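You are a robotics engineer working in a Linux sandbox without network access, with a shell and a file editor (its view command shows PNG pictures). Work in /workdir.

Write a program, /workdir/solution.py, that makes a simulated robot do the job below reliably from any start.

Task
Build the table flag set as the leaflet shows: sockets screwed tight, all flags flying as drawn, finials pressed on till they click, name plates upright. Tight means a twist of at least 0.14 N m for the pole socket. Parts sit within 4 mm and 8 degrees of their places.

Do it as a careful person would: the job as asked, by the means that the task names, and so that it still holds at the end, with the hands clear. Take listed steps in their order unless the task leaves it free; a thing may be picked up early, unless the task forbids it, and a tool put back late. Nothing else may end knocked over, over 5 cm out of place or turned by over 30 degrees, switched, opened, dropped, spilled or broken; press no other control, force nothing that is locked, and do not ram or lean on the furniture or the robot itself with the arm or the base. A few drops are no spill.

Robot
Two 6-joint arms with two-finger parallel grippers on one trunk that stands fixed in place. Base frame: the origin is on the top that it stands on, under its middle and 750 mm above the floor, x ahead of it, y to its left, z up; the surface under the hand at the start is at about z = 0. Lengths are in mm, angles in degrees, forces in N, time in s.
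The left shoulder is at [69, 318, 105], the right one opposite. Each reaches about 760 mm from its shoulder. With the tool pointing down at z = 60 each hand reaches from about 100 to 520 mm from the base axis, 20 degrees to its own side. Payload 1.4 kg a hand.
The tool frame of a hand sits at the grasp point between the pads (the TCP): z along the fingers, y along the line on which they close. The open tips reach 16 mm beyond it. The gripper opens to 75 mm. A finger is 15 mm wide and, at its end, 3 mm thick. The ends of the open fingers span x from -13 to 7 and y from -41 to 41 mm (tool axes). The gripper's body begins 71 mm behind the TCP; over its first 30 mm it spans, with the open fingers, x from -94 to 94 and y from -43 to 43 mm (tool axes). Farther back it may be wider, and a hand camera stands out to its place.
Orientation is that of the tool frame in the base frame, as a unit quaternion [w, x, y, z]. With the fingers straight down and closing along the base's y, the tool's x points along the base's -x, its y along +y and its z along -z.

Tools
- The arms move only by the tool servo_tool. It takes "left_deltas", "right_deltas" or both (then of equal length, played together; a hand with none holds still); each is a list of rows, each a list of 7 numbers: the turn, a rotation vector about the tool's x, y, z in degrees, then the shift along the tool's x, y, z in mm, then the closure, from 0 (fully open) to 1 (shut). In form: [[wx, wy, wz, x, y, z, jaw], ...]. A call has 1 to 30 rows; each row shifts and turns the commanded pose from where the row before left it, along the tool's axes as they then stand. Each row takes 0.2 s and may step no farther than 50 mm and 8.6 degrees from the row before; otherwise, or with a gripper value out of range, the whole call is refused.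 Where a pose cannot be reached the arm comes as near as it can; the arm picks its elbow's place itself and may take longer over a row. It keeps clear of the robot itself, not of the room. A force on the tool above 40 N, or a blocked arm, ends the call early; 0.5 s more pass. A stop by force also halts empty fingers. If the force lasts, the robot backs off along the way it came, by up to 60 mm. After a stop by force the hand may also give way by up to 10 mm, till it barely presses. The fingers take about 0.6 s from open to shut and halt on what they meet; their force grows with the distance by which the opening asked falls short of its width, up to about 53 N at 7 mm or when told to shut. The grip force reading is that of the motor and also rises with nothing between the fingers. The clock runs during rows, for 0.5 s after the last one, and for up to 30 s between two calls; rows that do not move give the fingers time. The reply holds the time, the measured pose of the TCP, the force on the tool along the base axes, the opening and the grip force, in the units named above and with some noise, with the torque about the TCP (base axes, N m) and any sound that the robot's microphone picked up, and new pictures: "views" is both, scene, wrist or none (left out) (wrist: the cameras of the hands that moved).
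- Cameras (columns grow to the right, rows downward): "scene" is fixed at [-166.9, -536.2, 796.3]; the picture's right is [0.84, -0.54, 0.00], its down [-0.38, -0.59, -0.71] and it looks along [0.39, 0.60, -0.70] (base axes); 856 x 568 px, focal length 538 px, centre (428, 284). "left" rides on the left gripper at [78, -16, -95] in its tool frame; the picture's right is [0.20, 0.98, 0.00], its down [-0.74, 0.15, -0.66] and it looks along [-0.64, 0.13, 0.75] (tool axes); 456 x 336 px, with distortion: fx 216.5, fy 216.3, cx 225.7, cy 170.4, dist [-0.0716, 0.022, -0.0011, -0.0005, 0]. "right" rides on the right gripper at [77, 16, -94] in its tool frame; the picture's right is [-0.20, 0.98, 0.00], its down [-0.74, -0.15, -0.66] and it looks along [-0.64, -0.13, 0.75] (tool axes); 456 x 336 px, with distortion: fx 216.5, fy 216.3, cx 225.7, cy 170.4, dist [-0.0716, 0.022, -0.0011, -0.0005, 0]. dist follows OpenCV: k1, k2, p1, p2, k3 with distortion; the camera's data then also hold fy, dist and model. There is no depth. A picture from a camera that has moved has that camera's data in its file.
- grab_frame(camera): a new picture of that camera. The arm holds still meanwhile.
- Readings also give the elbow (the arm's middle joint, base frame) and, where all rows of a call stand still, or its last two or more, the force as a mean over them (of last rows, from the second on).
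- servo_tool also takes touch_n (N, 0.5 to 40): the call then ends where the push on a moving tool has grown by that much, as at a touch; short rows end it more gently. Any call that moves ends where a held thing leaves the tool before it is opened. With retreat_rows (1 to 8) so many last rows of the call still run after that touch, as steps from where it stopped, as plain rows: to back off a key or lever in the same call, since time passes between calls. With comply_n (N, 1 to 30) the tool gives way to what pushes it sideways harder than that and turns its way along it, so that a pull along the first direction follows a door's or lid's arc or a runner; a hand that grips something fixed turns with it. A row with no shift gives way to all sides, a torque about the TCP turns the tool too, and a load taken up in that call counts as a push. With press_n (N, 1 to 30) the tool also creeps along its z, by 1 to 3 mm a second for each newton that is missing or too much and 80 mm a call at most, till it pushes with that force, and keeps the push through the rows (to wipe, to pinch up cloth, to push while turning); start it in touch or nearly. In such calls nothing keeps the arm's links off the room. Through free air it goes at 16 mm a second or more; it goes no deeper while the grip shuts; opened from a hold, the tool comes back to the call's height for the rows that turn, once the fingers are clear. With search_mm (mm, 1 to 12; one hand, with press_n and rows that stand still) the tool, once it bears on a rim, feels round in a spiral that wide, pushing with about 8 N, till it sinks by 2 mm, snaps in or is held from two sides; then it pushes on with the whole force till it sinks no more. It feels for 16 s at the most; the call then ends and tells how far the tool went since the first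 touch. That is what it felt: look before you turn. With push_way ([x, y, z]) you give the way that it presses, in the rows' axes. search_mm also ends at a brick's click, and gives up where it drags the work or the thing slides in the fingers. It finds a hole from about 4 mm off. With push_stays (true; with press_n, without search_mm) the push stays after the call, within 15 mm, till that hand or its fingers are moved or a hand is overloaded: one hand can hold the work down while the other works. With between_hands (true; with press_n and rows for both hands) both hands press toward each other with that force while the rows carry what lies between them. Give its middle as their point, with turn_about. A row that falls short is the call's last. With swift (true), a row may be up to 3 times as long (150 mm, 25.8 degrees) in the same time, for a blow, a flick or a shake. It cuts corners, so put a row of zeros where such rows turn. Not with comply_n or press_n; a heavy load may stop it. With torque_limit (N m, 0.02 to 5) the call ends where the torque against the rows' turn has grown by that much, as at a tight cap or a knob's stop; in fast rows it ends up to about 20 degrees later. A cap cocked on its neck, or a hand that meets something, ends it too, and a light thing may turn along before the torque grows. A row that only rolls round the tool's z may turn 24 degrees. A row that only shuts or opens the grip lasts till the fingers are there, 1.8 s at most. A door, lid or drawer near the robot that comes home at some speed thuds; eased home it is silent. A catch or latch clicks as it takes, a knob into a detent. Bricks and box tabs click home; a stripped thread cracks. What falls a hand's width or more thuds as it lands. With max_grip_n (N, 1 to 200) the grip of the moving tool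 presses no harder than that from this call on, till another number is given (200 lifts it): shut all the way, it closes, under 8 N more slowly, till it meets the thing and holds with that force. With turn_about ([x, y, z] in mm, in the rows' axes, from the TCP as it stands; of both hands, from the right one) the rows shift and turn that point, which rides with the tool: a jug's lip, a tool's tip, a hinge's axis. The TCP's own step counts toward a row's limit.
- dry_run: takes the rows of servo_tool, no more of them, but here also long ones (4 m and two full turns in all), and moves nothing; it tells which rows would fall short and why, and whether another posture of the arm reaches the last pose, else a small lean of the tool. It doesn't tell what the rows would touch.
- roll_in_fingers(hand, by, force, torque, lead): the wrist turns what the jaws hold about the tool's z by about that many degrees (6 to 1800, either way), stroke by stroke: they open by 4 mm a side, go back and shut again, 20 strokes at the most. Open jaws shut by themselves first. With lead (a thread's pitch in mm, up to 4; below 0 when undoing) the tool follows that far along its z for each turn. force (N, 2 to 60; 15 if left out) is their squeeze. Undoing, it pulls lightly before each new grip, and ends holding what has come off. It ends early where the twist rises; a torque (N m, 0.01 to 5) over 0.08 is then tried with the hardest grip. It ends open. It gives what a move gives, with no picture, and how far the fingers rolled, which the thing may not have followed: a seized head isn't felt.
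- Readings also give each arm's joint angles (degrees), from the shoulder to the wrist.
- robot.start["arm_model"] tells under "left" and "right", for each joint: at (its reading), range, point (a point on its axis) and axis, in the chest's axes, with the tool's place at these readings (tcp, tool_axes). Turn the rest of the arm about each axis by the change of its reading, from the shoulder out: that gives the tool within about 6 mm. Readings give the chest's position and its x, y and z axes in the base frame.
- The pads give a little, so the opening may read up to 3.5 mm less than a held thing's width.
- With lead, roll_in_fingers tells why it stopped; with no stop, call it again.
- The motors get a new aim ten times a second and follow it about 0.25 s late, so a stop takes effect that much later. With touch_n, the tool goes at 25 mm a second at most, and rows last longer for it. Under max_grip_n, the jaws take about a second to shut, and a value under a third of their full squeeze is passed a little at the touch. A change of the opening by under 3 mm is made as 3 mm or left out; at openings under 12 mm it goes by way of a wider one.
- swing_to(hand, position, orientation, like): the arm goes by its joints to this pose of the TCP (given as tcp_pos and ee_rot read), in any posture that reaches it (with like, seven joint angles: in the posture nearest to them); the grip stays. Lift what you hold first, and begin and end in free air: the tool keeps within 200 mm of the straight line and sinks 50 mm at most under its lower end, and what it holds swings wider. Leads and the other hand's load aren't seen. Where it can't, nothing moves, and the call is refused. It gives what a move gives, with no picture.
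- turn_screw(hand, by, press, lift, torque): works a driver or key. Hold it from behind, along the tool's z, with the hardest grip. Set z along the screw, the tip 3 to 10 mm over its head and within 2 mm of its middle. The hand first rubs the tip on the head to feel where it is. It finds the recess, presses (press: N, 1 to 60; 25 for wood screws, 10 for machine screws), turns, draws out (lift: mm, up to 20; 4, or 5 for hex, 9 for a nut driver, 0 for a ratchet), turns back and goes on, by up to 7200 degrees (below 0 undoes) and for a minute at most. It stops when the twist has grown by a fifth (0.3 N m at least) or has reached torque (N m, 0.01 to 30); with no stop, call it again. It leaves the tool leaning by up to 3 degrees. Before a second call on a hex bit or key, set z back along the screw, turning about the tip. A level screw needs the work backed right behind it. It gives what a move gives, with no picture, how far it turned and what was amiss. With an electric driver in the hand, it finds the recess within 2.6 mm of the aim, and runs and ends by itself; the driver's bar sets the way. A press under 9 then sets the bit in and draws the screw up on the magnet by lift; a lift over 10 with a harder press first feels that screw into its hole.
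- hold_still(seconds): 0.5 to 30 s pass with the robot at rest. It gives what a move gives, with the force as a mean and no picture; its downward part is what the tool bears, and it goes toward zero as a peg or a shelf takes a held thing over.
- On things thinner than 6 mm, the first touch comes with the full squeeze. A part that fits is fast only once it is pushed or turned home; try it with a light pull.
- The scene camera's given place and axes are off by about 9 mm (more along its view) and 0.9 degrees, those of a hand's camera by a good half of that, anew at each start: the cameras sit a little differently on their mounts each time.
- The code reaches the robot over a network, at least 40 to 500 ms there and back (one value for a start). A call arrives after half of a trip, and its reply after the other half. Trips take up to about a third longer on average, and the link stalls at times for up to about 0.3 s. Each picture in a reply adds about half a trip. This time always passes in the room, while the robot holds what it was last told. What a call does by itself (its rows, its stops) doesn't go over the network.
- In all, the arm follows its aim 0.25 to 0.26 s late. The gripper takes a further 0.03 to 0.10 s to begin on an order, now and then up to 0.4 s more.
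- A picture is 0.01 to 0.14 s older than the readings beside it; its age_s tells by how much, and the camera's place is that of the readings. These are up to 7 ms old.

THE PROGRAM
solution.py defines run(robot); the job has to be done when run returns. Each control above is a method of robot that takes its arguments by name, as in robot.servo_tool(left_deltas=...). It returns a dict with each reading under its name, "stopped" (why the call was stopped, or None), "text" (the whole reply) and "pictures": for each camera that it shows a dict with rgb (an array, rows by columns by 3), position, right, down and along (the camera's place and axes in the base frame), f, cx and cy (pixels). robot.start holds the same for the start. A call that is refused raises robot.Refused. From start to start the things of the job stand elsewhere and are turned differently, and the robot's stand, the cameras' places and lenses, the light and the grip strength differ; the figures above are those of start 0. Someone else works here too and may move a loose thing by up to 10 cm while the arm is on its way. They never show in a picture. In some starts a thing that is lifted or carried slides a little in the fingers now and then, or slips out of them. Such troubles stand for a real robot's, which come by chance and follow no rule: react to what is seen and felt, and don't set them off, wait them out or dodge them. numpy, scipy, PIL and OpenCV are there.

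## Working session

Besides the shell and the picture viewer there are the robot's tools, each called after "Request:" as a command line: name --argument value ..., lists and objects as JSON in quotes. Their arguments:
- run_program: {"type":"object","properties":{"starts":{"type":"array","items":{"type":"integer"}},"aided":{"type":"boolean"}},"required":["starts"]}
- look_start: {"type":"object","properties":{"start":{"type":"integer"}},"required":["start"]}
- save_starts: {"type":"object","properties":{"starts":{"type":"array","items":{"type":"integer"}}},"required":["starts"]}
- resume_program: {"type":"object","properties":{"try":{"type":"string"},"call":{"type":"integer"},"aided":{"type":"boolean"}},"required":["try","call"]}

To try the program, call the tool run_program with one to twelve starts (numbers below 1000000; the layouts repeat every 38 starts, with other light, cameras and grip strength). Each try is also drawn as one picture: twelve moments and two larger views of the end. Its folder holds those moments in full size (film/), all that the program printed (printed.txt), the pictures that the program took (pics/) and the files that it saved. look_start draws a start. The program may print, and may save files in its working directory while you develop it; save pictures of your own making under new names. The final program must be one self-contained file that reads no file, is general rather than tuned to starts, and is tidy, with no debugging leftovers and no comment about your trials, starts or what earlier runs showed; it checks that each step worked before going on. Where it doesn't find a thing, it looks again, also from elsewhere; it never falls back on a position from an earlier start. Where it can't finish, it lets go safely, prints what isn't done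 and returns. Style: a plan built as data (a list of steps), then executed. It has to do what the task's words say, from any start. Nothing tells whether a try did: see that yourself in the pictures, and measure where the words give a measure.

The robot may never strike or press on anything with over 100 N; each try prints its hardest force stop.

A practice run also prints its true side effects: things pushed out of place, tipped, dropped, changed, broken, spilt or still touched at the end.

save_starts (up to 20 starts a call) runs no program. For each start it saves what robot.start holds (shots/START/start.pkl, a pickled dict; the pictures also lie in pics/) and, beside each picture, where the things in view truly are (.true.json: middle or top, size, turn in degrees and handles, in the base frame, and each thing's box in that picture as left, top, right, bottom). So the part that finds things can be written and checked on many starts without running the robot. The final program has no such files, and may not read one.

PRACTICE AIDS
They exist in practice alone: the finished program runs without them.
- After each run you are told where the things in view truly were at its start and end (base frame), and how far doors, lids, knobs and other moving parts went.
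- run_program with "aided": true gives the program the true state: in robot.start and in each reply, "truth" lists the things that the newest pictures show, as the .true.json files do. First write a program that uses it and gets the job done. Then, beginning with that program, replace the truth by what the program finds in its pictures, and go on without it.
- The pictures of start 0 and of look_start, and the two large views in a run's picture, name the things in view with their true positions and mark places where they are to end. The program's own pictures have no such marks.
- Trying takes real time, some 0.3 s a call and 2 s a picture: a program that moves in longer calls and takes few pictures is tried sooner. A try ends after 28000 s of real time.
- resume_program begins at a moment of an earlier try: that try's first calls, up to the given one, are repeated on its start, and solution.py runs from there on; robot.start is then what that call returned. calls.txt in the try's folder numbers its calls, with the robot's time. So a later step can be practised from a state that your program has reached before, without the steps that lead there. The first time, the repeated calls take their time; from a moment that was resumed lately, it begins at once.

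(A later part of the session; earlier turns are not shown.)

```bash
cd /workdir; cat src/b_shapes.py | sed -n 60,157p
```

```text
class Kind:
    """A sort of thing: its pieces, the colours that give it away, the ways it may rest, as (roll, pitch), and its inner edges."""

    def __init__(self, name, solids, colours=(), rests=((0, 0),), rims=()):
        self.name, self.solids, self.colours, self.drawn = name, solids, colours, solids + list(rims)
        self.corners = np.concatenate([solid.corners for solid in solids])
        self.balls = np.concatenate([solid.balls() for solid in solids])
        self.middle, self.size = (self.corners.min(0) + self.corners.max(0)) / 2, np.ptp(self.corners, axis=0)
        self.rests = np.array([turn(X, roll) @ turn(Y, pitch) @ shift(*-self.middle) for roll, pitch in rests])
        self.rests[:, 2, 3] -= carry(self.rests, self.corners)[..., 2].min(1)
        self.skin = {colour: np.zeros((0, 6)) for colour in colours}
        for solid in solids:
            if solid.colour in colours:
                points, normals = solid.skin(int(np.clip(solid.radius ** 2 / 25, 60, 900)))
                bare = np.all([other.distance(points + 0.05 * unit(normals)) > 0 for other in solids], 0)
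                self.skin[solid.colour] = np.concatenate([self.skin[solid.colour], np.hstack([points, normals])[bare]])
        self.area = sum(length(skin[:, 3:]).sum() for skin in self.skin.values()) / 4


@dataclass(eq=False)
class Thing:
    kind: Kind
    pose: np.ndarray
    score: float = 0.0
    support: float = 0.0
    tries: int = 0  # how often a hand has set out for it
    missed: tuple = ()  # the tool poses at which a grip on it has failed

    def pieces(self):
        return [(solid, self.pose) for solid in self.kind.solids]

    def merit(self):
        """How likely this pose is among others of the same thing, by the pictures and by the ways in which it can rest."""
        return self.score + np.nan_to_num(self.support) - 0.25 * ramp(np.abs(lean(self.kind.rests) - lean(self.pose)).min(), 8, 25)

    def bounds(self):
        corners = carry(self.pose, self.kind.corners)
        return corners.min(0), corners.max(0)

    def at(self, *point):
        return carry(self.pose, [point])[0]

    def middle(self):
        return self.at(*self.kind.middle)

    def distance(self, points):
        local = carry(inverse(self.pose), points)
        return np.min([solid.distance(local) for solid in self.kind.solids], 0)


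def obstacle(name, solids, at=np.eye(4)):
    return Thing(Kind(name, solids), at)


# ---------------------------------------------------------------- the robot's own shape

OPENING, TIP = 75.0, 15.7
# A finger's cross-sections in tool axes: z, front x, back x, thickness.
FINGER = np.array([(TIP, 5.8, -5.6, 2.7), (-11.5, 6, -28.5, 7.4), (-38, 6, -47, 18.5), (-50, 6, -90, 23), (-62, 6, -92, 23)])
FINGER_PIECES = {side: [Solid([(x, side * y, z) for z, front, back, thick in FINGER[k:k + 2] for x in (front, back) for y in (0, thick)], "grip")
                        for k in range(4)] for side in (1, -1)}
PALM = box((-94, 13), (-45, 45), (-105, -52))


def finger_balls():
    balls = []
    for z, count in ((14.3, 4), (10, 4), (5, 4), (0, 4), (-6, 5), (-13, 5), (-21, 4), (-30, 4), (-40, 4), (-54, 6)):
        front, back, thick = (np.interp(-z, -FINGER[:, 0], FINGER[:, k]) for k in (1, 2, 3))
        balls += [(x, thick / 2, z, thick / 2) for x in np.linspace(front - thick / 2, back + thick / 2, count)]
    return np.array(balls)


FINGER_BALLS = finger_balls()
FINGER_HULL = np.array([(-5, 0, 0, 22), (-25, 0, -35, 38)])
HAND_BALLS = np.array([(x, y, -73, 14) for x in (-82, -56, -30, -4) for y in (-31, -10, 10, 31)]
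                      + [(-83, y, -100, 14) for y in (-25, 0, 25)] + [(-44, 0, z, 32) for z in (-100, -130, -165)]
                      + [(x, 0, -122 + (x + 15) / 8, 13) for x in (-5, 15, 35, 55, 70)])
# The robot keeps this wider hull of a hand off its own shoulders and feet, and then falls short of the pose asked.
GUARDED_HULL = np.array([(-10, 33, 4, 23), (-10, -33, 4, 23), (-10, 37, -61, 31), (-10, -37, -61, 31), (-55, 0, -64, 66)])
GUARDED_FEET = np.array([(60, 300 * side + y, 10, 48) for side in (1, -1) for y in (-72, -36, 0, 36, 72)])
LINK_BALLS = (np.array([(0, 0, -75, 50), (5, 0, -35, 46), (20, 0, 0, 48)]),
              np.array([(0, 0, z, 38) for z in (50, 95, 140, 185, 225)] + [(0, 0, 264, 48)]),
              np.array([(-35, 0, 35, 42)] + [(-60, 0, z, 33) for z in (75, 115, 155, 195)] + [(-60, 0, 245, 38)]),
              np.array([(0, 0, 74, 34), (-58, 0, 74, 40), (-45, 0, 35, 30)]))


def moved_balls(T, balls):
    centres = carry(T, balls[:, :3])
    return np.concatenate([centres, np.broadcast_to(balls[:, 3:], centres.shape[:-1] + (1,))], -1)


def gripper_balls(side, width):
    fingers = FINGER_BALLS + (0, width / 2, 0, 0)
    return np.concatenate([fingers, fingers * (1, -1, 1, 1), HAND_BALLS, [(88, -18 * side, -107, 24)]])


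def gripper_pieces(tool, width):
    return [(PALM, tool)] + [(piece, tool @ shift(y=side * width / 2)) for side in (1, -1) for piece in FINGER_PIECES[side]]
```

```bash
cd /workdir; cat tt.py vv.py; ./seg.sh 037_start64 453 60 170
```

```text
import pickle,glob
def truth_at(run,call):
    T=pickle.load(open(f'/workdir/runs/{run}/views/{call:04d}.pkl','rb'))['truth'] or []
    if not isinstance(T,list): T=sum([v if isinstance(v,list) else v['things'] for v in T.values()],[])
    return T
def vcalls(run): return sorted(int(f[-8:-4]) for f in glob.glob(f'/workdir/runs/{run}/views/*.pkl'))
def track(run,name,lo,hi,near=None):
    last=None
    for c in vcalls(run):
        if lo<=c<=hi:
            s=sorted({(*map(int,t['centre']),int(t['yaw']),int(t['tilt'])) for t in truth_at(run,c) if name in t['name'] and 'yaw' in t and (near is None or abs(t['centre'][0]-near[0])+abs(t['centre'][1]-near[1])<near[2])})
            if s and s!=last: print(c,*s,end='; '); last=s
    print()
# vv.py run kind half cols [calls...] : crops round the held thing (or the one of that kind nearest the picture's middle), with the believed outline
import sys,glob
from lg import *
from mont import mont
KINDS={k.name:k for k in [*[k for k in globals().values() if isinstance(k,Kind)],UNSEEN.kind,BASE,POLE_BOARD,FLAG_BOARD,SOCKET,FINIAL,POLE,TRAY,LEAFLET,*FLAGS,*PLATES]}
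def vload(run,call):
    d=pickle.load(open(f'/workdir/runs/{run}/views/{call:04d}.pkl','rb')); v=unpack(d); v.things=[Thing(KINDS[n],p) for n,p,h in d['things']]; v.held=next((t for t,x in zip(v.things,d['things']) if x[2]),None); return v
def calls(run): return sorted(int(f[-8:-4]) for f in glob.glob(f'/workdir/runs/{run}/views/*.pkl'))
def shot(v,p,half,n=250,things=(),label=''):
    l=carry(inverse(v.camera),[p])[0]; c=to_pixels(l); h=half*FOCAL/max(l[2],60); s=n/(2*h); M=np.array([[-s,0,(c[0]+h)*s],[0,-s,(c[1]+h)*s]])
    im=cv2.warpAffine(np.clip(v.rgb*v.gains*1.15,0,255).astype(np.uint8)[...,::-1],M,(n,n),flags=cv2.INTER_CUBIC)
    for t in things:
        for u in trace(t.kind.solids,t.pose,v,()).pixels@M[:,:2].T+M[:,2]: cv2.circle(im,(int(u[0]*8),int(u[1]*8)),5,(0,255,0),-1,cv2.LINE_AA,3)
    cv2.putText(im,label,(3,12),0,.45,(255,255,0),1); return im
if __name__=='__main__':
    run,kind,half,cols=sys.argv[1],sys.argv[2],float(sys.argv[3]),int(sys.argv[4]); cs=[int(c) for c in sys.argv[5:]] or calls(run); ims=[]
    if len(cs)==2 and cs[1]<0: cs=[c for c in calls(run) if cs[0]<=c<=-cs[1]]
    for c in cs:
        v=vload(run,c); ts=[t for t in v.things if kind in t.kind.name]
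        t=v.held if v.held in ts else min(ts,key=lambda t:length(v.pixels([t.middle()])[0]-CENTRE)+length(t.middle()-v.camera[:3,3]))
        ims.append(shot(v,t.middle(),half,1000//cols,[t],f'{c}{"H" if t is v.held else ""}'))
    cv2.imwrite('/workdir/v/a.png',mont(ims,cols))
== ck 453 clock 1227 cpu 86 next 0 stand the Germany pole in its socket
## stand the Germany pole in its socket 0
pole scores 0.96 0.96 (known 0.96 0.96), 1.4 mm from where it was, lean 1
move: left cost 0.0 w 7.7 grasp at [ 0. 2.73 62.09] tilt 50 goal [217.03 6.74 36.47] lean 0
confirmed 0.97 0.97 [-0.88 0.05 0.51 0.16 0.31 0.81]
pole board seen 0.87 0.97 [-2.38 -2.31 0.92] [ 1.35 -0.35 0.21]
pick miss [-1.45 0.77 -0.58 -0.13 0.27 0.08]
the pole has slid in the fingers (0.56)
in hand: width 6.8 support 0.73 n 95 [-2.28 -0.08 4.64 -0.24 -1.12 0.12] [0.29 0.17 0.66 0.13 0.24 0.97]
pole board seen 0.77 0.91 [-2.44 -1.96 0.58] [ 1.33 -0.32 0.63]
move: left cost 0.0 w 7.7 grasp at [-0.07 3.67 57.03] tilt 51 goal [217.03 6.74 36.47] lean 0
in hand: width 6.8 support 0.71 n 96 [ 0.62 0.16 -0.93 -0.28 -0.47 0.1 ] [0.3 0.16 0.58 0.12 0.23 0.98]
base seen 0.61 0.95 [ 2.21 -0.72 0.17] [-0.02 -0.14 0.01]
the pole has slid in the fingers (0.64)
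in hand: width 6.8 support 0.83 n 95 [ 1.15 0.56 -8.13 0.24 -0.94 -0.13] [0.17 0.12 0.18 0.1 0.16 0.96]
base seen 0.65 0.95 [-0.12 0.01 -0.22] [-0.01 0.03 -0.02]
peck [0. 0.] above [-0.5 1.2 3.02] reached [-0.32 2.31 -6.56] [-0.32 2.31 -6.56] [-0.9 1.5 3.5]
lower -0.06162775393422493 [ 3.9 -5.55 -17.6 -1.94 -0.91 -0.17] [ 6.3 -1.1 2.1] 44.7 6.8
base seen 0.64 0.93 [-0.11 0.58 -0.31] [ 0.04 -0.09 -0. ]
base seen 0.52 0.88 [ 0.74 0.65 -1.07] [-0.09 -0.03 0.03]
seat support 0.35
pole scores 0.46 0.46 (known 0.40 0.40), 8.8 mm from where it was, lean 2
pole scores 0.44 0.44 (known 0.38 0.38), 8.4 mm from where it was, lean 4
pole scores 0.38 0.38 (known 0.33 0.33), 18.4 mm from where it was, lean 2
the pole is not where it was
TROUBLE at call 543 []
stand the Germany pole in its socket: not every pole is to be seen
== ck 543 clock 1467 cpu 96 next 0 stand the Germany pole in its socket
## stand the Germany pole in its socket 1
pole scores 0.34 0.34 (known 0.34 0.34), 1.9 mm from where it was, lean 2
pole scores 0.40 0.40 (known 0.36 0.36), 18.1 mm from where it was, lean 3
pole scores 0.39 0.39 (known 0.33 0.33), 11.5 mm from where it was, lean 5
the pole is not where it was
TROUBLE at call 608 []
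stand the Germany pole in its socket: not every pole is to be seen
== ck 608 clock 1643 cpu 101 next 0 stand the Germany pole in its socket
## stand the Germany pole in its socket 2
pole scores 0.50 0.50 (known 0.32 0.32), 23.8 mm from where it was, lean 5
pole scores 0.53 0.53 (known 0.34 0.34), 28.5 mm from where it was, lean 4
pole scores 0.50 0.50 (known 0.38 0.38), 21.8 mm from where it was, lean 7
the pole is not where it was
TROUBLE at call 671 []
stand the Germany pole in its socket: not every pole is to be seen
== ck 671 clock 1820 cpu 106 next 0 stand the Germany pole in its socket
## stand the Germany pole in its socket 3
pole scores 0.48 0.48 (known 0.43 0.43), 19.2 mm from where it was, lean 1
pole scores 0.45 0.45 (known 0.42 0.42), 14.5 mm from where it was, lean 1
pole scores 0.51 0.51 (known 0.44 0.44), 26.1 mm from where it was, lean 2
the pole is not where it was
TROUBLE at call 730 []
stand the Germany pole in its socket: not every pole is to be seen
== ck 730 clock 1987 cpu 111 next 0 stand the Germany pole in its socket
## stand the Germany pole in its socket 4
pole scores 0.39 0.39 (known 0.39 0.39), 2.8 mm from where it was, lean 2
pole scores 0.46 0.46 (known 0.46 0.46), 1.0 mm from where it was, lean 2
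pole scores 0.53 0.53 (known 0.47 0.47), 21.0 mm from where it was, lean 1
the pole is not where it was
TROUBLE at call 789 []
stand the Germany pole in its socket: not every pole is to be seen
== ck 789 clock 2151 cpu 115 next 0 stand the Germany pole in its socket
```

```bash
cd /workdir; python -c "
from tt import *
track('037_start64','flag pole',453,900)"; python vv.py 037_start64 pole 110 4 463 -492; python t43.py 037_start64 $(seq 468 480) | cut -c1-220
```

```text
453 (330, 21, 115, 69, 0) (348, 415, 87, -90, 0) (434, 31, 115, -165, 0); 467 (330, 21, 115, 69, 0) (346, 415, 124, -87, 0) (434, 31, 115, -165, 0); 470 (226, 15, 152, 71, 2) (330, 21, 115, 69, 0) (434, 31, 115, -165, 0); 473 (228, 13, 138, 71, 2) (330, 21, 115, 69, 0) (434, 31, 115, -165, 0); 483 (275, 71, 29, -21, 106) (330, 21, 115, 69, 0) (434, 31, 115, -165, 0); 486 (275, 70, 29, -22, 100) (330, 21, 115, 69, 0) (434, 31, 115, -165, 0); 
468 servo left 30 [246.3, 70.8, 129.9] [27.0, 1.4, 0.0, 112.0, 61.8, 58.6, 60.6] F [2.5, -0.7, 0.8] []
469 servo left 12 [224.3, 12.5, 135.1] [31.8, 2.9, 0.0, 122.4, 47.5, 38.3, 97.1] F [0.9, 1.4, 3.2] []
470 servo left 1 [224.2, 12.5, 135.2] [31.8, 2.9, 0.0, 122.4, 47.5, 38.3, 97.1] F [-0.1, 0.7, 1.7] []
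471 swing left 0 [225.1, 13.2, 134.7] [31.7, 2.9, 0.0, 122.4, 47.5, 38.4, 97.1] F [-1.6, 0.5, -1.3] []
472 servo left 9 [226.6, 11.3, 121.1] [31.7, 5.1, 0.0, 123.6, 44.7, 38.1, 96.8] F [0.4, 0.5, 1.9] []
473 servo left 1 [226.6, 11.3, 121.0] [31.7, 5.1, 0.0, 123.6, 44.7, 38.1, 96.8] F [1.0, 0.6, 1.0] []
474 servo left 9 [226.3, 12.1, 130.0] [31.5, 3.4, 0.0, 123.8, 44.9, 37.4, 97.3] F [-1.2, 0.1, 2.8] []
475 servo left 9 [228.1, 9.9, 132.3] [31.5, 4.3, 0.0, 122.8, 45.4, 36.6, 97.0] F [2.4, 0.4, 2.3] []
476 servo left 9 [228.3, 9.6, 133.4] [31.5, 4.1, 0.0, 122.8, 45.3, 36.5, 97.2] F [1.0, -0.1, 2.3] []
477 servo left 9 [228.1, 9.5, 131.5] [31.6, 4.3, 0.0, 122.9, 45.0, 36.6, 97.0] F [0.6, 0.4, 1.4] []
478 servo left 6 [227.8, 8.7, 121.9] [31.6, 5.3, 0.0, 124.7, 41.9, 36.1, 97.3] F [-0.9, 1.5, 3.5] []
479 servo left 7 [227.7, 5.1, 120.4] [31.6, 6.2, 0.0, 126.6, 37.1, 32.9, 97.6] F [1.5, 2.7, 8.9] []
480 servo left 5 [231.2, 2.8, 104.0] [32.0, 8.1, 0.0, 127.2, 34.2, 35.0, 98.0] F [6.3, -1.1, 2.1] []
```

View /workdir/v/a.png

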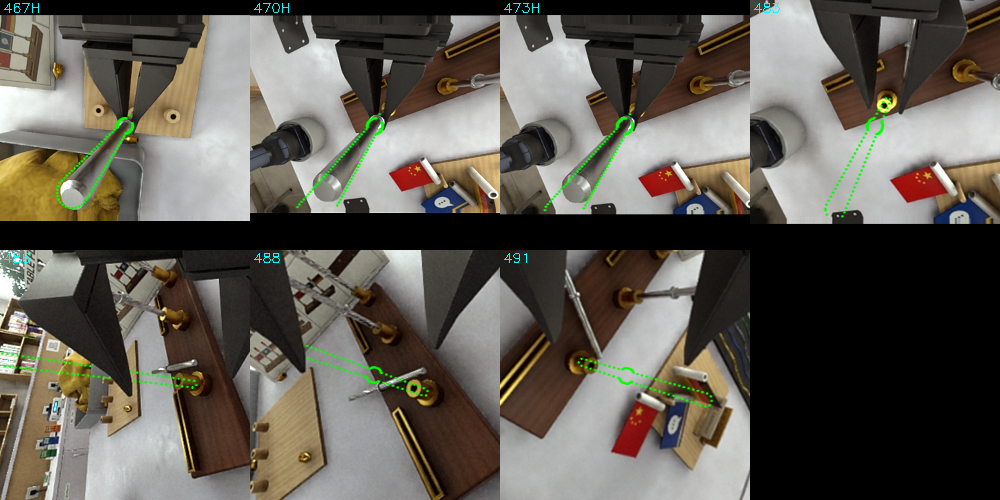

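```bash
cd /workdir; ./seg.sh 037_start56 625 26 170; python -c "
from tt import *
track('037_start56','office',541,700); track('037_start56','german',541,700)"; echo; ./seg.sh 037_start60 538 22 170;  python -c "
from tt import *
track('037_start60','german',538,1200);track('037_start60','chinese',600,1200)"
```

```text
== ck 625 clock 1680 cpu 103 next 0 fly the office flag
## fly the office flag 1
office flag scores 0.05 0.22 (known 0.03 0.08), 33.5 mm from where it was, lean 94
the office flag is not where it was
office flag scores 0.04 0.18 (known 0.03 0.12), 23.2 mm from where it was, lean 96
the office flag is not where it was
office flag scores 0.17 0.79 (known 0.04 0.17), 191.9 mm from where it was, lean 104
the office flag is not where it was
TROUBLE at call 651 []
fly the office flag: the office flag doesn't show clearly
== ck 651 clock 1739 cpu 109 next 0 fly the office flag
## fly the office flag 2
office flag scores 0.23 0.11 (known 0.04 0.17), 53.2 mm from where it was, lean 4
office flag scores 0.04 0.18 (known 0.04 0.18), 1.7 mm from where it was, lean 6
the office flag is not where it was
office flag scores 0.05 0.27 (known 0.04 0.15), 61.4 mm from where it was, lean 94
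the office flag is not where it was
office flag scores 0.29 0.20 (known 0.04 0.18), 92.2 mm from where it was, lean 5
office flag scores 0.32 0.24 (known 0.04 0.19), 7.7 mm from where it was, lean 93
office flag scores 0.04 0.20 (known 0.04 0.20), 2.9 mm from where it was, lean 87
the office flag is not where it was
TROUBLE at call 743 []
fly the office flag: the office flag doesn't show clearly
== ck 743 clock 2017 cpu 143 next 0 fly the office flag
## fly the office flag 3
office flag scores 0.26 0.17 (known 0.04 0.13), 55.4 mm from where it was, lean 13
541 (308, -306, 16, -179, 90); 555 (307, -305, 15, -180, 90); 604 (307, -305, 54, -180, 90); 609 (144, -4, 210, 102, 91); 622 (144, -4, 122, 102, 87); 
541 (348, -350, 25, 0, 0) (348, -252, 37, -89, 1); 555 (348, -350, 25, 0, 0) (348, -252, 37, -90, 2); 604 (347, -350, 25, 0, 0) (348, -252, 76, -90, 2); 609 (206, -32, 230, -168, 0) (347, -350, 25, 0, 0); 611 (206, -33, 230, -168, 0) (347, -350, 25, 0, 0); 622 (204, -33, 146, -168, 3) (347, -350, 25, 0, 0); 

== ck 538 clock 1581 cpu 112 next 0 fly the Germany flag
## fly the Germany flag 0
German flag scores 0.82 0.85 (known 0.74 0.84), 1.9 mm from where it was, lean 90
move: right cost 23.0 w 60 grasp at [ 1.11 12. 30. ] tilt 90 goal [180.7 40.72 16.86] lean 90
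confirmed 0.74 0.84 [ 0.27 0.2 0.16 -0.16 0.2 -0.09]
flag board seen 0.28 0.87 [ 0.37 -0.56 0.07] [-0.34 0.04 -0.05]
pick miss [-2. 0.86 5.51 -0.02 0.17 -0.03]
in hand: width 59.7 support 0.80 n 133 [ 0.23 -0.05 0.38 0.63 0.13 0.06] [0.47 0.15 0.49 0.36 0.46 0.14]
flag board seen 0.09 0.84 [-0.87 -0.27 0.77] [-0.38 0.07 0.05]
move: right cost 13.5 w 60 grasp at [ 2.3 17.67 29.97] tilt 91 goal [171.12 33.16 7.76] lean 90
in hand: width 59.7 support 0.78 n 135 [ 0. 0.01 0.05 0.06 -0. -0.01] [0.42 0.15 0.52 0.36 0.46 0.13]
set down miss [ 0.08 -1.09 -0.4 -0.1 0.2 0.1 ]
German flag scores 0.70 0.78 (known 0.70 0.78), 1.6 mm from where it was, lean 90
move: left cost 10.0 w 14.6 grasp at [-4.37 13.46 32.07] tilt 80 goal [228.18 -68.47 119.19] lean 0
confirmed 0.08 0.68 [-1.25 0.98 -0.05 0.02 0.01 -0.11]
pick miss [ 1.59 -2.11 6.01 -0.44 -0.25 0.36]
TROUBLE at call 574 ['stopped in row 5 (left hand): the held thing left the tool; the commanded pose is now the measured one']
fly the Germany flag: the left arm was stopped: stopped in row 5 (left hand): the held thing left the tool; the commanded pose is now the measured one
TROUBLE at call 575 []
back off: the German flag is not between the fingers
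== ck 575 clock 1673 cpu 118 next 0 fly the office flag
## fly the office flag 0
538 (348, -350, 25, 0, 0) (387, -253, 14, 141, 90); 551 (348, -350, 25, 0, 0) (387, -254, 51, 141, 90); 555 (151, 84, 40, 151, 91) (348, -350, 25, 0, 0); 563 (152, 85, 6, 152, 90) (348, -350, 25, 0, 0); 575 (144, 86, 6, 151, 90) (348, -350, 25, 0, 0); 654 (142, 81, 40, 152, 89) (348, -350, 25, 0, 0); 658 (327, 60, 180, 54, 68) (348, -350, 25, 0, 0); 661 (326, 60, 179, 54, 68) (348, -350, 25, 0, 0); 677 (340, 129, 33, -103, 93) (348, -350, 25, 0, 0); 787 (342, 125, 74, -100, 99) (348, -350, 25, 0, 0); 789 (332, 105, 36, -98, 83) (348, -350, 25, 0, 0); 860 (335, 98, 34, -78, 91) (348, -350, 25, 0, 0); 871 (339, 105, 56, -73, 110) (348, -350, 25, 0, 0); 873 (335, 93, 33, -76, 90) (348, -350, 25, 0, 0); 882 (336, 92, 33, -74, 90) (348, -350, 25, 0, 0); 909 (313, 115, 28, -68, 87) (348, -350, 25, 0, 0); 917 (313, 114, 26, -68, 83) (348, -350, 25, 0, 0); 921 (312, 114, 26, -65, 85) (348, -350, 25, 0, 0); 1046 (310, 114, 27, -66, 87) (348, -350, 25, 0, 0); 1048 (308, 114, 26, -67, 87) (348, -350, 25, 0, 0); 1059 (308, 114, 27, -67, 87) (348, -350, 25, 0, 0); 1061 (310, 114, 27, -66, 87) (348, -350, 25, 0, 0); 1073 (305, 110, 57, -68, 83) (348, -350, 25, 0, 0); 1078 (348, -350, 25, 0, 0) (447, 73, 182, 155, 66); 1081 (348, -350, 25, 0, 0) (446, 73, 181, 155, 66); 1095 (348, -350, 25, 0, 0) (447, 69, 99, 161, 64); 1107 (344, 31, 99, 47, 65) (348, -350, 25, 0, 0); 1120 (343, 32, 99, 45, 64) (348, -350, 25, 0, 0); 1132 (343, 32, 99, 45, 65) (348, -350, 25, 0, 0); 1142 (343, 32, 99, 45, 64) (348, -350, 25, 0, 0); 1176 (343, 32, 98, 46, 64) (348, -350, 25, 0, 0); 
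611 (192, 103, 8, -96, 90); 654 (189, 98, 44, -96, 90); 658 (350, 64, 225, -149, 165); 661 (349, 64, 224, -149, 165); 677 (384, 151, 20, 145, 73); 787 (383, 147, 55, 145, 67); 789 (375, 133, 33, 151, 84); 860 (365, 139, 32, 170, 89); 871 (365, 138, 28, 166, 64); 873 (363, 135, 32, 172, 90); 882 (363, 135, 32, 175, 90); 909 (336, 159, 17, -178, 73); 917 (335, 160, 19, -177, 80); 921 (332, 160, 17, -174, 75); 1046 (331, 159, 16, -176, 74); 1048 (330, 159, 16, -177, 74); 1059 (330, 159, 16, -177, 75); 1061 (332, 159, 17, -176, 74); 1073 (328, 155, 49, -177, 78); 1078 (425, 74, 228, -12, 178); 1081 (425, 74, 227, -12, 178); 1095 (427, 72, 146, -14, 176); 1107 (354, 48, 146, -127, 176); 1120 (354, 49, 146, -128, 176); 1132 (354, 49, 146, -129, 176); 1176 (354, 48, 146, -129, 176); 
```

```bash
cd /workdir; ./seg.sh 037_start56 589 12 170; python -c "
from tt import *
print([c for c in vcalls('037_start56') if 589<c<630])"; python vv.py 037_start56 "German flag" 110 3 592 595 598 604 612 622 2>&1 | tail -1
```

```text
== ck 589 clock 1581 cpu 94 next 0 fly the Germany flag
## fly the Germany flag 1
German flag scores 0.55 0.88 (known 0.55 0.88), 0.6 mm from where it was, lean 2
move: right cost 1.7 w 1.2 grasp at [31.91 -0. 50.64] tilt 40 goal [235.08 -24.07 119.71] lean 0
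confirmed 0.06 0.31 [-0.71 0.32 -0.01 0.39 0.18 0.32]
flag board seen 0.68 0.97 [-1.63 0.23 -0.54] [-0.21 0.23 -0.2 ]
pick miss [-0.73 0.53 0.02 -0.04 0.32 -0.16]
in hand: width 0.5 support 0.47 n 159 [ 0.01 -0.24 0.3 0.08 0.5 -0.17] [0.39 0.11 0.2 0.15 0.14 0.08]
flag board seen 0.09 0.82 [-2.51 -0.3 -0.37] [-0.21 0.08 -0. ]
move: right cost 0.4 w 1.2 grasp at [30.77 -0.22 48. ] tilt 41 goal [235.08 -24.07 119.71] lean 0
flag yaw -1.004433889468912e-14 1.2 18
in hand: width 0.5 support 0.52 n 160 [-1.08 0.31 1.13 -0.06 -0.29 -0.03] [0.39 0.12 0.18 0.15 0.12 0.08]
[591, 595, 598, 604, 609, 611, 622, 625, 628]
FileNotFoundError: [Errno 2] No such file or directory: '/workdir/runs/037_start56/views/0592.pkl'
```

```bash
cd /workdir; python vv.py 037_start56 "German flag" 120 3 591 595 598 604 611 625 2>&1 | tail -1; python - <<'E'
from truth import *
for s in (18,):
    for t in things(s):
        if 'flag' in t['name'] and 'pole' not in t['name']: print({k:t[k] for k in t if k in('name','centre','yaw','tilt','size')})
E
```

```text
{'name': 'flag set base', 'centre': [318.0, 9.0, 17.0], 'size': [330.0, 90.0, 33.0], 'yaw': -168.0, 'tilt': 0}
{'name': 'chinese table flag', 'centre': [472.0, -322.0, 13.0], 'size': [98.0, 15.0, 60.0], 'yaw': -127.0, 'tilt': 88}
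{'name': 'office flag', 'centre': [308.0, -306.0, 16.0], 'size': [98.0, 15.0, 60.0], 'yaw': -179.0, 'tilt': 90}
{'name': 'german table flag', 'centre': [348.0, -252.0, 37.0], 'size': [98.0, 15.0, 60.0], 'yaw': -89.0, 'tilt': 1}
```

View /workdir/v/a.png

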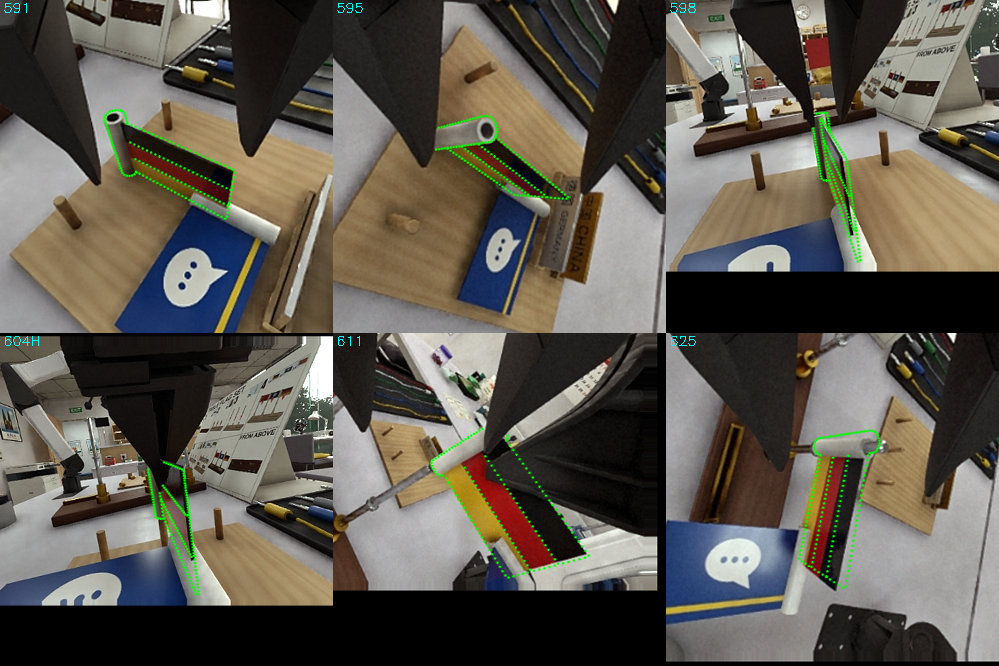

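```bash
cd /workdir; ./seg.sh 037_start60 614 40 170 | grep -v "board seen\|side view\|base seen"; python -c "
from tt import *
print([c for c in vcalls('037_start60') if 555<c<680])"; python cl.py 037_start60 570 571 572 573 574 575
```

```text
== ck 614 clock 1779 cpu 125 next 0 fly the China flag
## fly the China flag 0
Chinese flag scores 0.05 0.27 (known 0.04 0.17), 80.6 mm from where it was, lean 90
the Chinese flag is not where it was
Chinese flag scores 0.69 0.77 (known 0.69 0.77), 1.6 mm from where it was, lean 90
move: left cost 7.6 w 14.6 grasp at [ -4.37 -13.46 32.07] tilt 80 goal [380.96 75.61 118.91] lean 0
confirmed 0.73 0.83 [-0.15 -0.22 -0.12 -0.02 -0.5 -0.06]
pick miss [-1.28 -0.7 2.34 -0.16 0.14 0.1 ]
the Chinese flag has slid in the fingers (0.45)
in hand: width 13.4 support 0.62 n 126 [ 1.56 -0.31 -1.79 1.53 -13.31 15.15] [0.73 0.16 0.21 0.28 0.44 0.53]
move: left cost 0.7 w 14.6 grasp at [ -9.52 -13.65 35.19] tilt 66 goal [380.96 75.61 118.91] lean 0
flag yaw -2.4842099955236743e-14 14.6 22
in hand: width 13.4 support 0.60 n 127 [-1.06 0.03 -0.21 0.22 -0.25 -3.29] [0.72 0.17 0.08 0.28 0.45 0.47]
in hand: width 13.4 support 0.46 n 234 [ 0.44 0.06 0.01 -0.15 0.51 -0.52] [0.34 0.14 0.08 0.21 0.27 0.17]
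top seen 0.80 n 191 [-2.38 4.13 -0.51] [0.15 0.36 0.11] from foot [-2.67 2.93 -2.31]
peck [0. 0.] above [-0.71 0.5 1.11] reached [ 0.27 -0.18 -10.77] [ 0.27 -0.18 -10.77] [4.3 0.4 2.2]
lower 42.22697721824362 [ -0.01 0.42 -21.49 0.05 -0.15 -0.05] [3.6 1.6 2.8] 7.4 13.7
lower 24.247274138831145 [ 0.65 2.14 -39.58 -0.24 -0.59 0.39] [-0.6 4.2 2.9] 7.4 13.7
lower 0.894410432294265 [ -0.07 1.8 -62.76 0.15 0.56 0.15] [-1.7 4.1 2.7] 7.0 13.7
lower -0.4511795800153209 [ 0.1 1.68 -64.1 0.17 0.47 0.22] [0.5 4.7 6.1] 7.3 13.7
flag seen 0.07 0.43 [ 1.11 -1.13 -0.01 0.07 0.39 119.93]
flag seen 0.07 0.46 [ 0.33 -1.72 -0.62 -1.17 -1.25 154.55]
flag seen 0.07 0.42 [ -1.63 -1.52 -1.49 -1.75 -1.06 154.89]
push left 154.8954994381261 30.0 59
pushed [-0.62 0.18 -1.75 0.2 0.28 -0.26]
flag seen 0.09 0.47 [ -2.22 -1.53 -0.13 0.22 -0.93 129.54]
flag seen 0.06 0.40 [-3.81 -1.05 -0.22 0.63 -0.15 97.49]
flag seen 0.07 0.46 [ -3.65 -0.87 -0.55 0.47 0.11 136.78]
push left 136.7846614606363 30.0 53
pushed [-0.77 0.09 -2.01 0.3 0.2 0.01]
flag seen 0.06 0.38 [ -0.46 -1.72 -0.05 -3.67 -1.54 162.19]
flag seen 0.06 0.35 [ -0.24 -1.51 -0.59 -3.54 -1.91 163.14]
flag seen 0.06 0.42 [ -1.78 -1.49 -1.37 -2.13 -1.3 125.15]
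push left 125.14908397243136 30.0 49
pushed [ 0.85 -0.42 -0.33 -0.05 -0.1 -0.09]
flag seen 0.06 0.39 [ -0.39 -2.77 -1.19 1.06 -0.74 147.06]
flag seen 0.06 0.34 [ 0.67 -0.47 0.18 0.39 5.55 -149.35]
flag seen 0.06 0.38 [ 4.43 0.5 -0.11 -0.13 1.15 -0.19]
Chinese flag scores 0.45 0.59 (known 0.06 0.35), 160.4 mm from where it was, lean 108
[563, 566, 569, 575, 579, 581, 583, 585, 593, 597, 599, 611, 614, 617, 619, 621, 623, 625, 627, 630, 632, 634, 637, 640, 642, 646, 648, 654, 658, 661, 677]
037_start60 570 servo left 5 jaw 0.71 {} t 1663.8 z 37.8 w 22.1 g 0.1 F [0.8, 1.0, 2.6]  
037_start60 571 servo left 9 jaw 0.71 {} t 1666.3 z 30.2 w 22.1 g 0.1 F [1.0, -0.3, 1.3]  
037_start60 572 servo left 5 jaw 0.71 {} t 1668.1 z 26.3 w 22.0 g 0.1 F [3.1, 0.6, 9.8]  
037_start60 573 servo left 2 jaw 1.0 {'max_grip_n': 20} t 1670.0 z 26.0 w 12.2 g 16.7 F [3.4, 1.8, 8.5]  
037_start60 574 servo left 7 jaw 1.0 {} t 1672.0 z 52.6 w 0.3 g 0.0 F [0.6, 0.2, 0.1] stopped in row 5 (left hand): the held thing left the tool; the commanded pose is now the measured one 
037_start60 575 servo left 1 jaw 1.0 {'views': 'wrist'} t 1673.0 z 52.6 w 0.3 g 0.0 F [0.8, 0.3, -0.3]  
```

```bash
cd /workdir; python vv.py 037_start60 "Chinese flag" 130 3 617 646 648 654 658 677 2>&1 | tail -1;  python -c "
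from tt import *
track('037_start60','chinese',60,660)"
```

```text
61 (437, -245, 16, -107, 90); 551 (437, -246, 53, -107, 90); 555 (199, 101, 40, -96, 89); 563 (200, 102, 8, -96, 90); 575 (192, 103, 8, -96, 90); 654 (189, 98, 44, -96, 90); 658 (350, 64, 225, -149, 165); 
```

View /workdir/v/a.png

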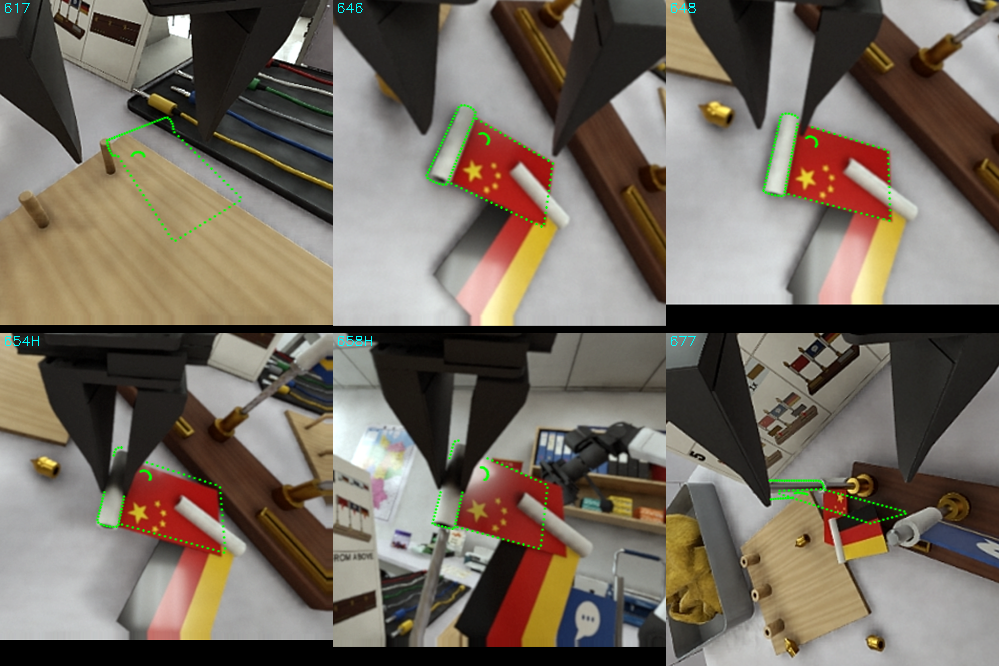

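```bash
cd /workdir; cat > t53.py <<'E'
from truth import *
from S import *
np.set_printoptions(precision=1,suppress=True,linewidth=170)
def fpose(t):
    R=turn(Z,t['yaw'])@turn(X,t['tilt'])
    return shift(*t['centre'])@R@shift(-41.7,0,-30)
pts=np.column_stack(grid(np.arange(7,91,2),[0],np.arange(2,59,2)))
for s in range(38):
    F=[t for t in things(s) if t['name'].endswith('flag')]
    T=[Thing(FLAGS[0],fpose(t)) for t in F]
    out=[]
    for i,a in enumerate(T):
        for j,b in enumerate(T):
            if i!=j:
                P=carry(inverse(b.pose)@a.pose,pts); d=FLAGS[0].solids[0].distance(P).min(); c=FLAGS[0].solids[1].distance(P).min()
                if d<1.5 or c<3: out.append(f"{F[i]['name'][:3]} cloth->{F[j]['name'][:3]} sleeve {d:.1f} cloth {c:.1f}")
    print(s,len(F),[(int(t['centre'][2]),t['tilt']) for t in F],out)
E
python t53.py; for d in runs/03[0-5]* runs/02[0-9]*; do ls $d/ck_* >/dev/null 2>&1 && echo -n "$(basename $d):$(ls $d/ck_* | head -3 | sed 's/.*ck_0*//; s/.pkl//' | tr '\n' ',') "; done
```

```text
0 3 [(4, 90), (12, 90), (12, 90)] []
1 3 [(12, 90), (9, 91), (37, 1)] []
2 3 [(8, 90), (9, 91), (12, 89)] []
3 3 [(37, 1), (8, 90), (12, 90)] []
4 3 [(13, 89), (12, 90), (37, 1)] []
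5 3 [(12, 90), (37, 1), (6, 92)] []
6 3 [(9, 90), (37, 1), (37, 1)] []
7 3 [(8, 91), (4, 90), (37, 1)] []
8 3 [(37, 2), (4, 90), (37, 1)] []
9 3 [(37, 1), (9, 89), (37, 1)] []
10 3 [(12, 90), (12, 90), (37, 1)] ['off cloth->ger sleeve 24.8 cloth 0.3', 'ger cloth->off sleeve 26.2 cloth 0.6']
11 3 [(12, 90), (37, 1), (4, 90)] []
12 3 [(13, 90), (8, 98), (12, 90)] []
13 3 [(8, 90), (37, 1), (37, 1)] []
14 3 [(12, 90), (37, 1), (13, 90)] []
15 3 [(37, 2), (9, 91), (37, 1)] []
16 3 [(37, 2), (12, 90), (8, 89)] []
17 3 [(37, 2), (13, 98), (37, 1)] []
18 3 [(13, 88), (16, 90), (37, 1)] ['ger cloth->off sleeve -6.2 cloth 6.5']
19 3 [(13, 89), (9, 91), (13, 90)] []
20 3 [(12, 90), (8, 90), (12, 90)] []
21 3 [(14, 97), (12, 90), (37, 1)] []
22 3 [(16, 90), (37, 1), (14, 90)] ['chi cloth->ger sleeve -5.3 cloth 1.4', 'ger cloth->chi sleeve 23.4 cloth 1.4']
23 3 [(37, 1), (37, 1), (9, 90)] ['ger cloth->chi sleeve -0.2 cloth 2.7']
24 3 [(4, 90), (37, 1), (12, 90)] []
25 3 [(37, 2), (29, 1), (12, 90)] []
26 3 [(9, 90), (12, 90), (37, 1)] []
27 3 [(8, 90), (12, 90), (37, 1)] []
28 3 [(10, 85), (37, 1), (37, 1)] []
29 3 [(12, 90), (12, 90), (37, 1)] []
30 3 [(37, 1), (37, 1), (13, 90)] []
31 3 [(10, 98), (9, 91), (37, 1)] []
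32 3 [(13, 90), (4, 90), (37, 1)] []
33 3 [(12, 90), (12, 90), (9, 90)] []
34 3 [(37, 2), (34, 7), (37, 1)] []
35 3 [(9, 90), (12, 90), (37, 1)] []
36 3 [(16, 89), (15, 90), (16, 90)] ['chi cloth->ger sleeve -6.8 cloth -0.3', 'off cloth->ger sleeve -6.3 cloth 0.4', 'ger cloth->chi sleeve 39.2 cloth -0.3', 'ger cloth->off sleeve -6.2 cloth 0.4']
37 3 [(4, 90), (37, 1), (37, 1)] []
030_start1:636, 031_start1:670, 032_start1:701,730, 033_start40:62,67,129, 033_start41:62,65,132, 033_start42:62,80,120, 033_start43:62,81,146, 033_start44:62,69,345, 033_start45:62,78,94, 021_start1:111,161,196, 022_start1:320,352,384, 025_start1:446,479, 026_start1:493,509,539, 027_start1:557, 028_start1:605,623, 029_start1:585,603, 
```

```bash
cd /workdir; cat > feas.py <<'E'
# feas.py [starts]: plans the whole job offline from the cell as it was after taking stock
import sys,glob,re,off
from off import *
def first(start):
    d=sorted(glob.glob(f'/workdir/runs/03[3-9]_start{start}')+glob.glob(f'/workdir/runs/0[4-9]?_start{start}'))
    for r in d:
        for fn in sorted(glob.glob(r+'/ck_*.pkl')):
            c=pickle.load(open(fn,'rb'))
            if 'screw' in c[4]:
                cell=load(r.split('/')[-1],c[2]); cell.zones=[]; cell.troubles=0
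                for a in cell.arms: a.shunned=[]; a.stale=0; a.read=mirrored(PARKED,a.side)-a.build.zero; a.width=a.opening=75
                return cell
ERR={SOCKET:socket_errand,POLE:pole_errand,FINIAL:finial_errand,**{f:flag_errand for f in FLAGS},**{p:plate_errand for p in PLATES}}
def final(cell,kind,k):
    return {SOCKET:seat(cell,STUDS[k],SOCKET_SEATED),POLE:seat(cell,STUDS[k],POLE_SEATED),FINIAL:leaning_top(cell,k)@shift(z=-9)}.get(kind,seat(cell,STUDS[k],COLLAR_TOP) if kind in FLAGS else seat(cell,SLOTS[k%2],PLATE_SEATED))
def simulate(cell,hook=None):
    out=[]
    for step in make_plan():
        if not step.kind: continue
        kind,k=step.kind,step.place
        for t in cell.loose(kind):
            if kind in (SOCKET,FINIAL,POLE): t.pose=squared_up(t.pose)
        e=easiest(cell,[ERR[kind](cell,t,k) for t in cell.loose(kind)]); th=e.thing; s=''
        for n in range(4):
            m=next_move(cell,e,th,len(e.rests))
            if m is None:
                s+='X'+('p' if not holds(cell,e,th) else 'g')+str(th.middle()[:2].round().astype(int))
                if hook: hook(cell,e)
                break
            s+=m.arm.name[0]+(f'{m.cost:.0f}' if n==0 else '')
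            if m.resting is None: break
            th.pose=m.resting
        th.pose=final(cell,kind,k); cell.mounted[kind,k]=th
        if kind is SOCKET:
            try: a,g=best_stroke(cell,th); s+=f'/{len(g)}' if len(g)<15 else ''
            except Trouble: s+='/Xs'
        if kind in FLAGS:
            for a in (8,-8):
                try: best_push(cell,k,a,0)
                except Trouble: s+='/Xpush'
        out.append(kind.name[:2]+':'+s)
    return out
if __name__=='__main__':
    for s in map(int,sys.argv[1:]):
        t=time.time(); cell=first(s)
        if cell: print(s,s%38,' '.join(simulate(cell)),f'{time.time()-t:.0f}s',flush=True)
E
(python feas.py $(seq 40 2 64) > v/fa.txt 2>&1 &  python feas.py $(seq 41 2 65) > v/fb.txt 2>&1; wait); sort -n v/fa.txt v/fb.txt
```

```text
40 2 so:l2 so:r12l so:l20rl po:l0 po:l0 po:l0 Ge:r10 of:l13 Ch:r18 fi:l7 fi:l6 fi:l12 Ch:r3 Ge:r3 52s
41 3 so:l10r so:r12 so:Xp[118 209] po:l0 po:l0 po:l0 Ge:r23l of:r10 Ch:r2 fi:l7 fi:l6 fi:l19 Ch:r3 Ge:r2 32s
42 4 so:r0 so:r1 so:Xp[337 105] po:l0 po:r1 po:r2 Ge:r3 of:r12 Ch:r20r fi:l4 fi:r5 fi:r11 Ch:r3 Ge:r2 21s
43 5 so:l11l so:l15l so:l17r po:l0 po:l0 po:l0 Ge:r6 of:r2 Ch:r8 fi:l4 fi:l8 fi:l16l Ch:r9 Ge:r6 46s
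44 6 so:l0 so:l11l so:l19rl po:l1 po:l0 po:l0 Ge:r3 of:r1 Ch:r14 fi:l14r fi:l6 fi:l13 Ch:r3 Ge:r5 44s
45 7 so:r0 so:r15r so:r17r po:r1 po:r1 po:l0 Ge:r1 of:r11 Ch:Xp[ 471 -552] fi:r6 fi:l10 fi:r27rr Ch:r3 Ge:r3 34s
46 8 so:l5 so:l18lr so:l19ll po:l1 po:l0 po:l0 Ge:r3 of:r8 Ch:r4 fi:l5 fi:l5 fi:Xp[311 403] Ch:r3 Ge:r2 40s
47 9 so:l1 so:r9 so:l23r po:l0 po:l0 po:l1 Ge:l2 of:l28r Ch:l3 fi:l4 fi:l4 fi:l5 Ch:r3 Ge:r3 32s
48 10 so:l5 so:l10l so:l15r po:l0 po:l0 po:l0 Ge:r1 of:r17l Ch:r11 fi:l4 fi:l5 fi:l6 Ch:r3 Ge:r2 49s
49 11 so:r2 so:r5 so:l29r po:r1 po:l0 po:l0 Ge:r11 of:r3 Ch:r8 fi:l5 fi:r6 fi:r16r Ch:r3 Ge:r2 30s
50 12 so:l7 so:l14l so:l23rr po:l0 po:l0 po:l1 Ge:r11 of:l9 Ch:r16l fi:l8 fi:l9 fi:l18l Ch:r3 Ge:r2 37s
51 13 so:l3 so:l9 so:l12r po:l0 po:l0 po:l0 Ge:r1 of:r1 Ch:l11 fi:l4 fi:l5 fi:l6 Ch:r3 Ge:r3 30s
52 14 so:r1 so:l15l so:l22ll po:l0 po:l0 po:l0 Ge:r17r of:r1 Ch:r16 fi:l4 fi:l5 fi:l5 Ch:r4 Ge:r4 53s
53 15 so:l10l so:l11l so:l21r po:l0 po:l0 po:l0 Ge:l1 of:l13 Ch:r5 fi:l6 fi:l7 fi:l11 Ch:r4 Ge:r3 31s
54 16 so:l3 so:l10l so:l21l po:l0 po:l0 po:l0 Ge:Xp[ 153 -185] of:r10 Ch:l1 fi:l5 fi:l6 fi:l9 Ch:r8 Ge:r3 38s
55 17 so:l4 so:l3 so:l23l po:l0 po:l0 po:l0 Ge:l3 of:l10 Ch:r3 fi:l7 fi:l9 fi:l14l Ch:r6 Ge:r4 26s
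56 18 so:l3 so:l5 so:r6 po:l0 po:l0 po:l0 Ge:r2 of:r9 Ch:r10 fi:l5 fi:r4 fi:l7 Ch:r4 Ge:r3 21s
57 19 so:l15r so:l15r so:l20r po:l0 po:l0 po:l0 Ge:r17r of:r11 Ch:r6 fi:l8 fi:l10 fi:Xp[455 253] Ch:r4 Ge:r3 37s
58 20 so:l14r so:l15r so:l29ll po:l0 po:l0 po:l0 Ge:r11 of:r10 Ch:r7 fi:l5 fi:l5 fi:l7 Ch:r16 Ge:Xg[ 337 -298] 63s
59 21 so:l13l so:l15l so:l23l po:l0 po:l0 po:l0 Ge:l1 of:r9 Ch:Xp[ 474 -172] fi:l5 fi:l5 fi:l17l Ch:r3 Ge:r2 54s
60 22 so:r5 so:l14r so:l26lr po:l0 po:l0 po:l0 Ge:r24r of:r1 Ch:r9 fi:l4 fi:l5 fi:l6 Ch:r3 Ge:r3 53s
61 23 so:r4 so:r4 so:l22r po:r1 po:r1 po:l0 Ge:r11 of:r3 Ch:r3 fi:l9 fi:r16r fi:r12 Ch:r3 Ge:r3 32s
62 24 so:l5 so:l14l so:l20l po:l1 po:l0 po:l0 Ge:l22l of:l3 Ch:r10 fi:l13r fi:l7 fi:Xp[409 608] Ch:r3 Ge:r5 21s
63 25 so:l9l so:l12l so:Xp[336 501] po:l0 po:l0 po:l0 Ge:l11 of:r4 Ch:l2 fi:l3 fi:l4 fi:l5 Ch:r15 Ge:r4 43s
64 26 so:l1 so:l4 so:Xp[365 351] po:l0 po:l0 po:l0 Ge:r2 of:r8 Ch:r8 fi:l4 fi:l4 fi:Xp[500 334] Ch:r5 Ge:r2 9s
65 27 so:l4 so:l10l so:l13r po:l0 po:l0 po:l0 Ge:r2 of:r9 Ch:l12 fi:l5 fi:l5 fi:l5 Ch:r5 Ge:r3 39s
```

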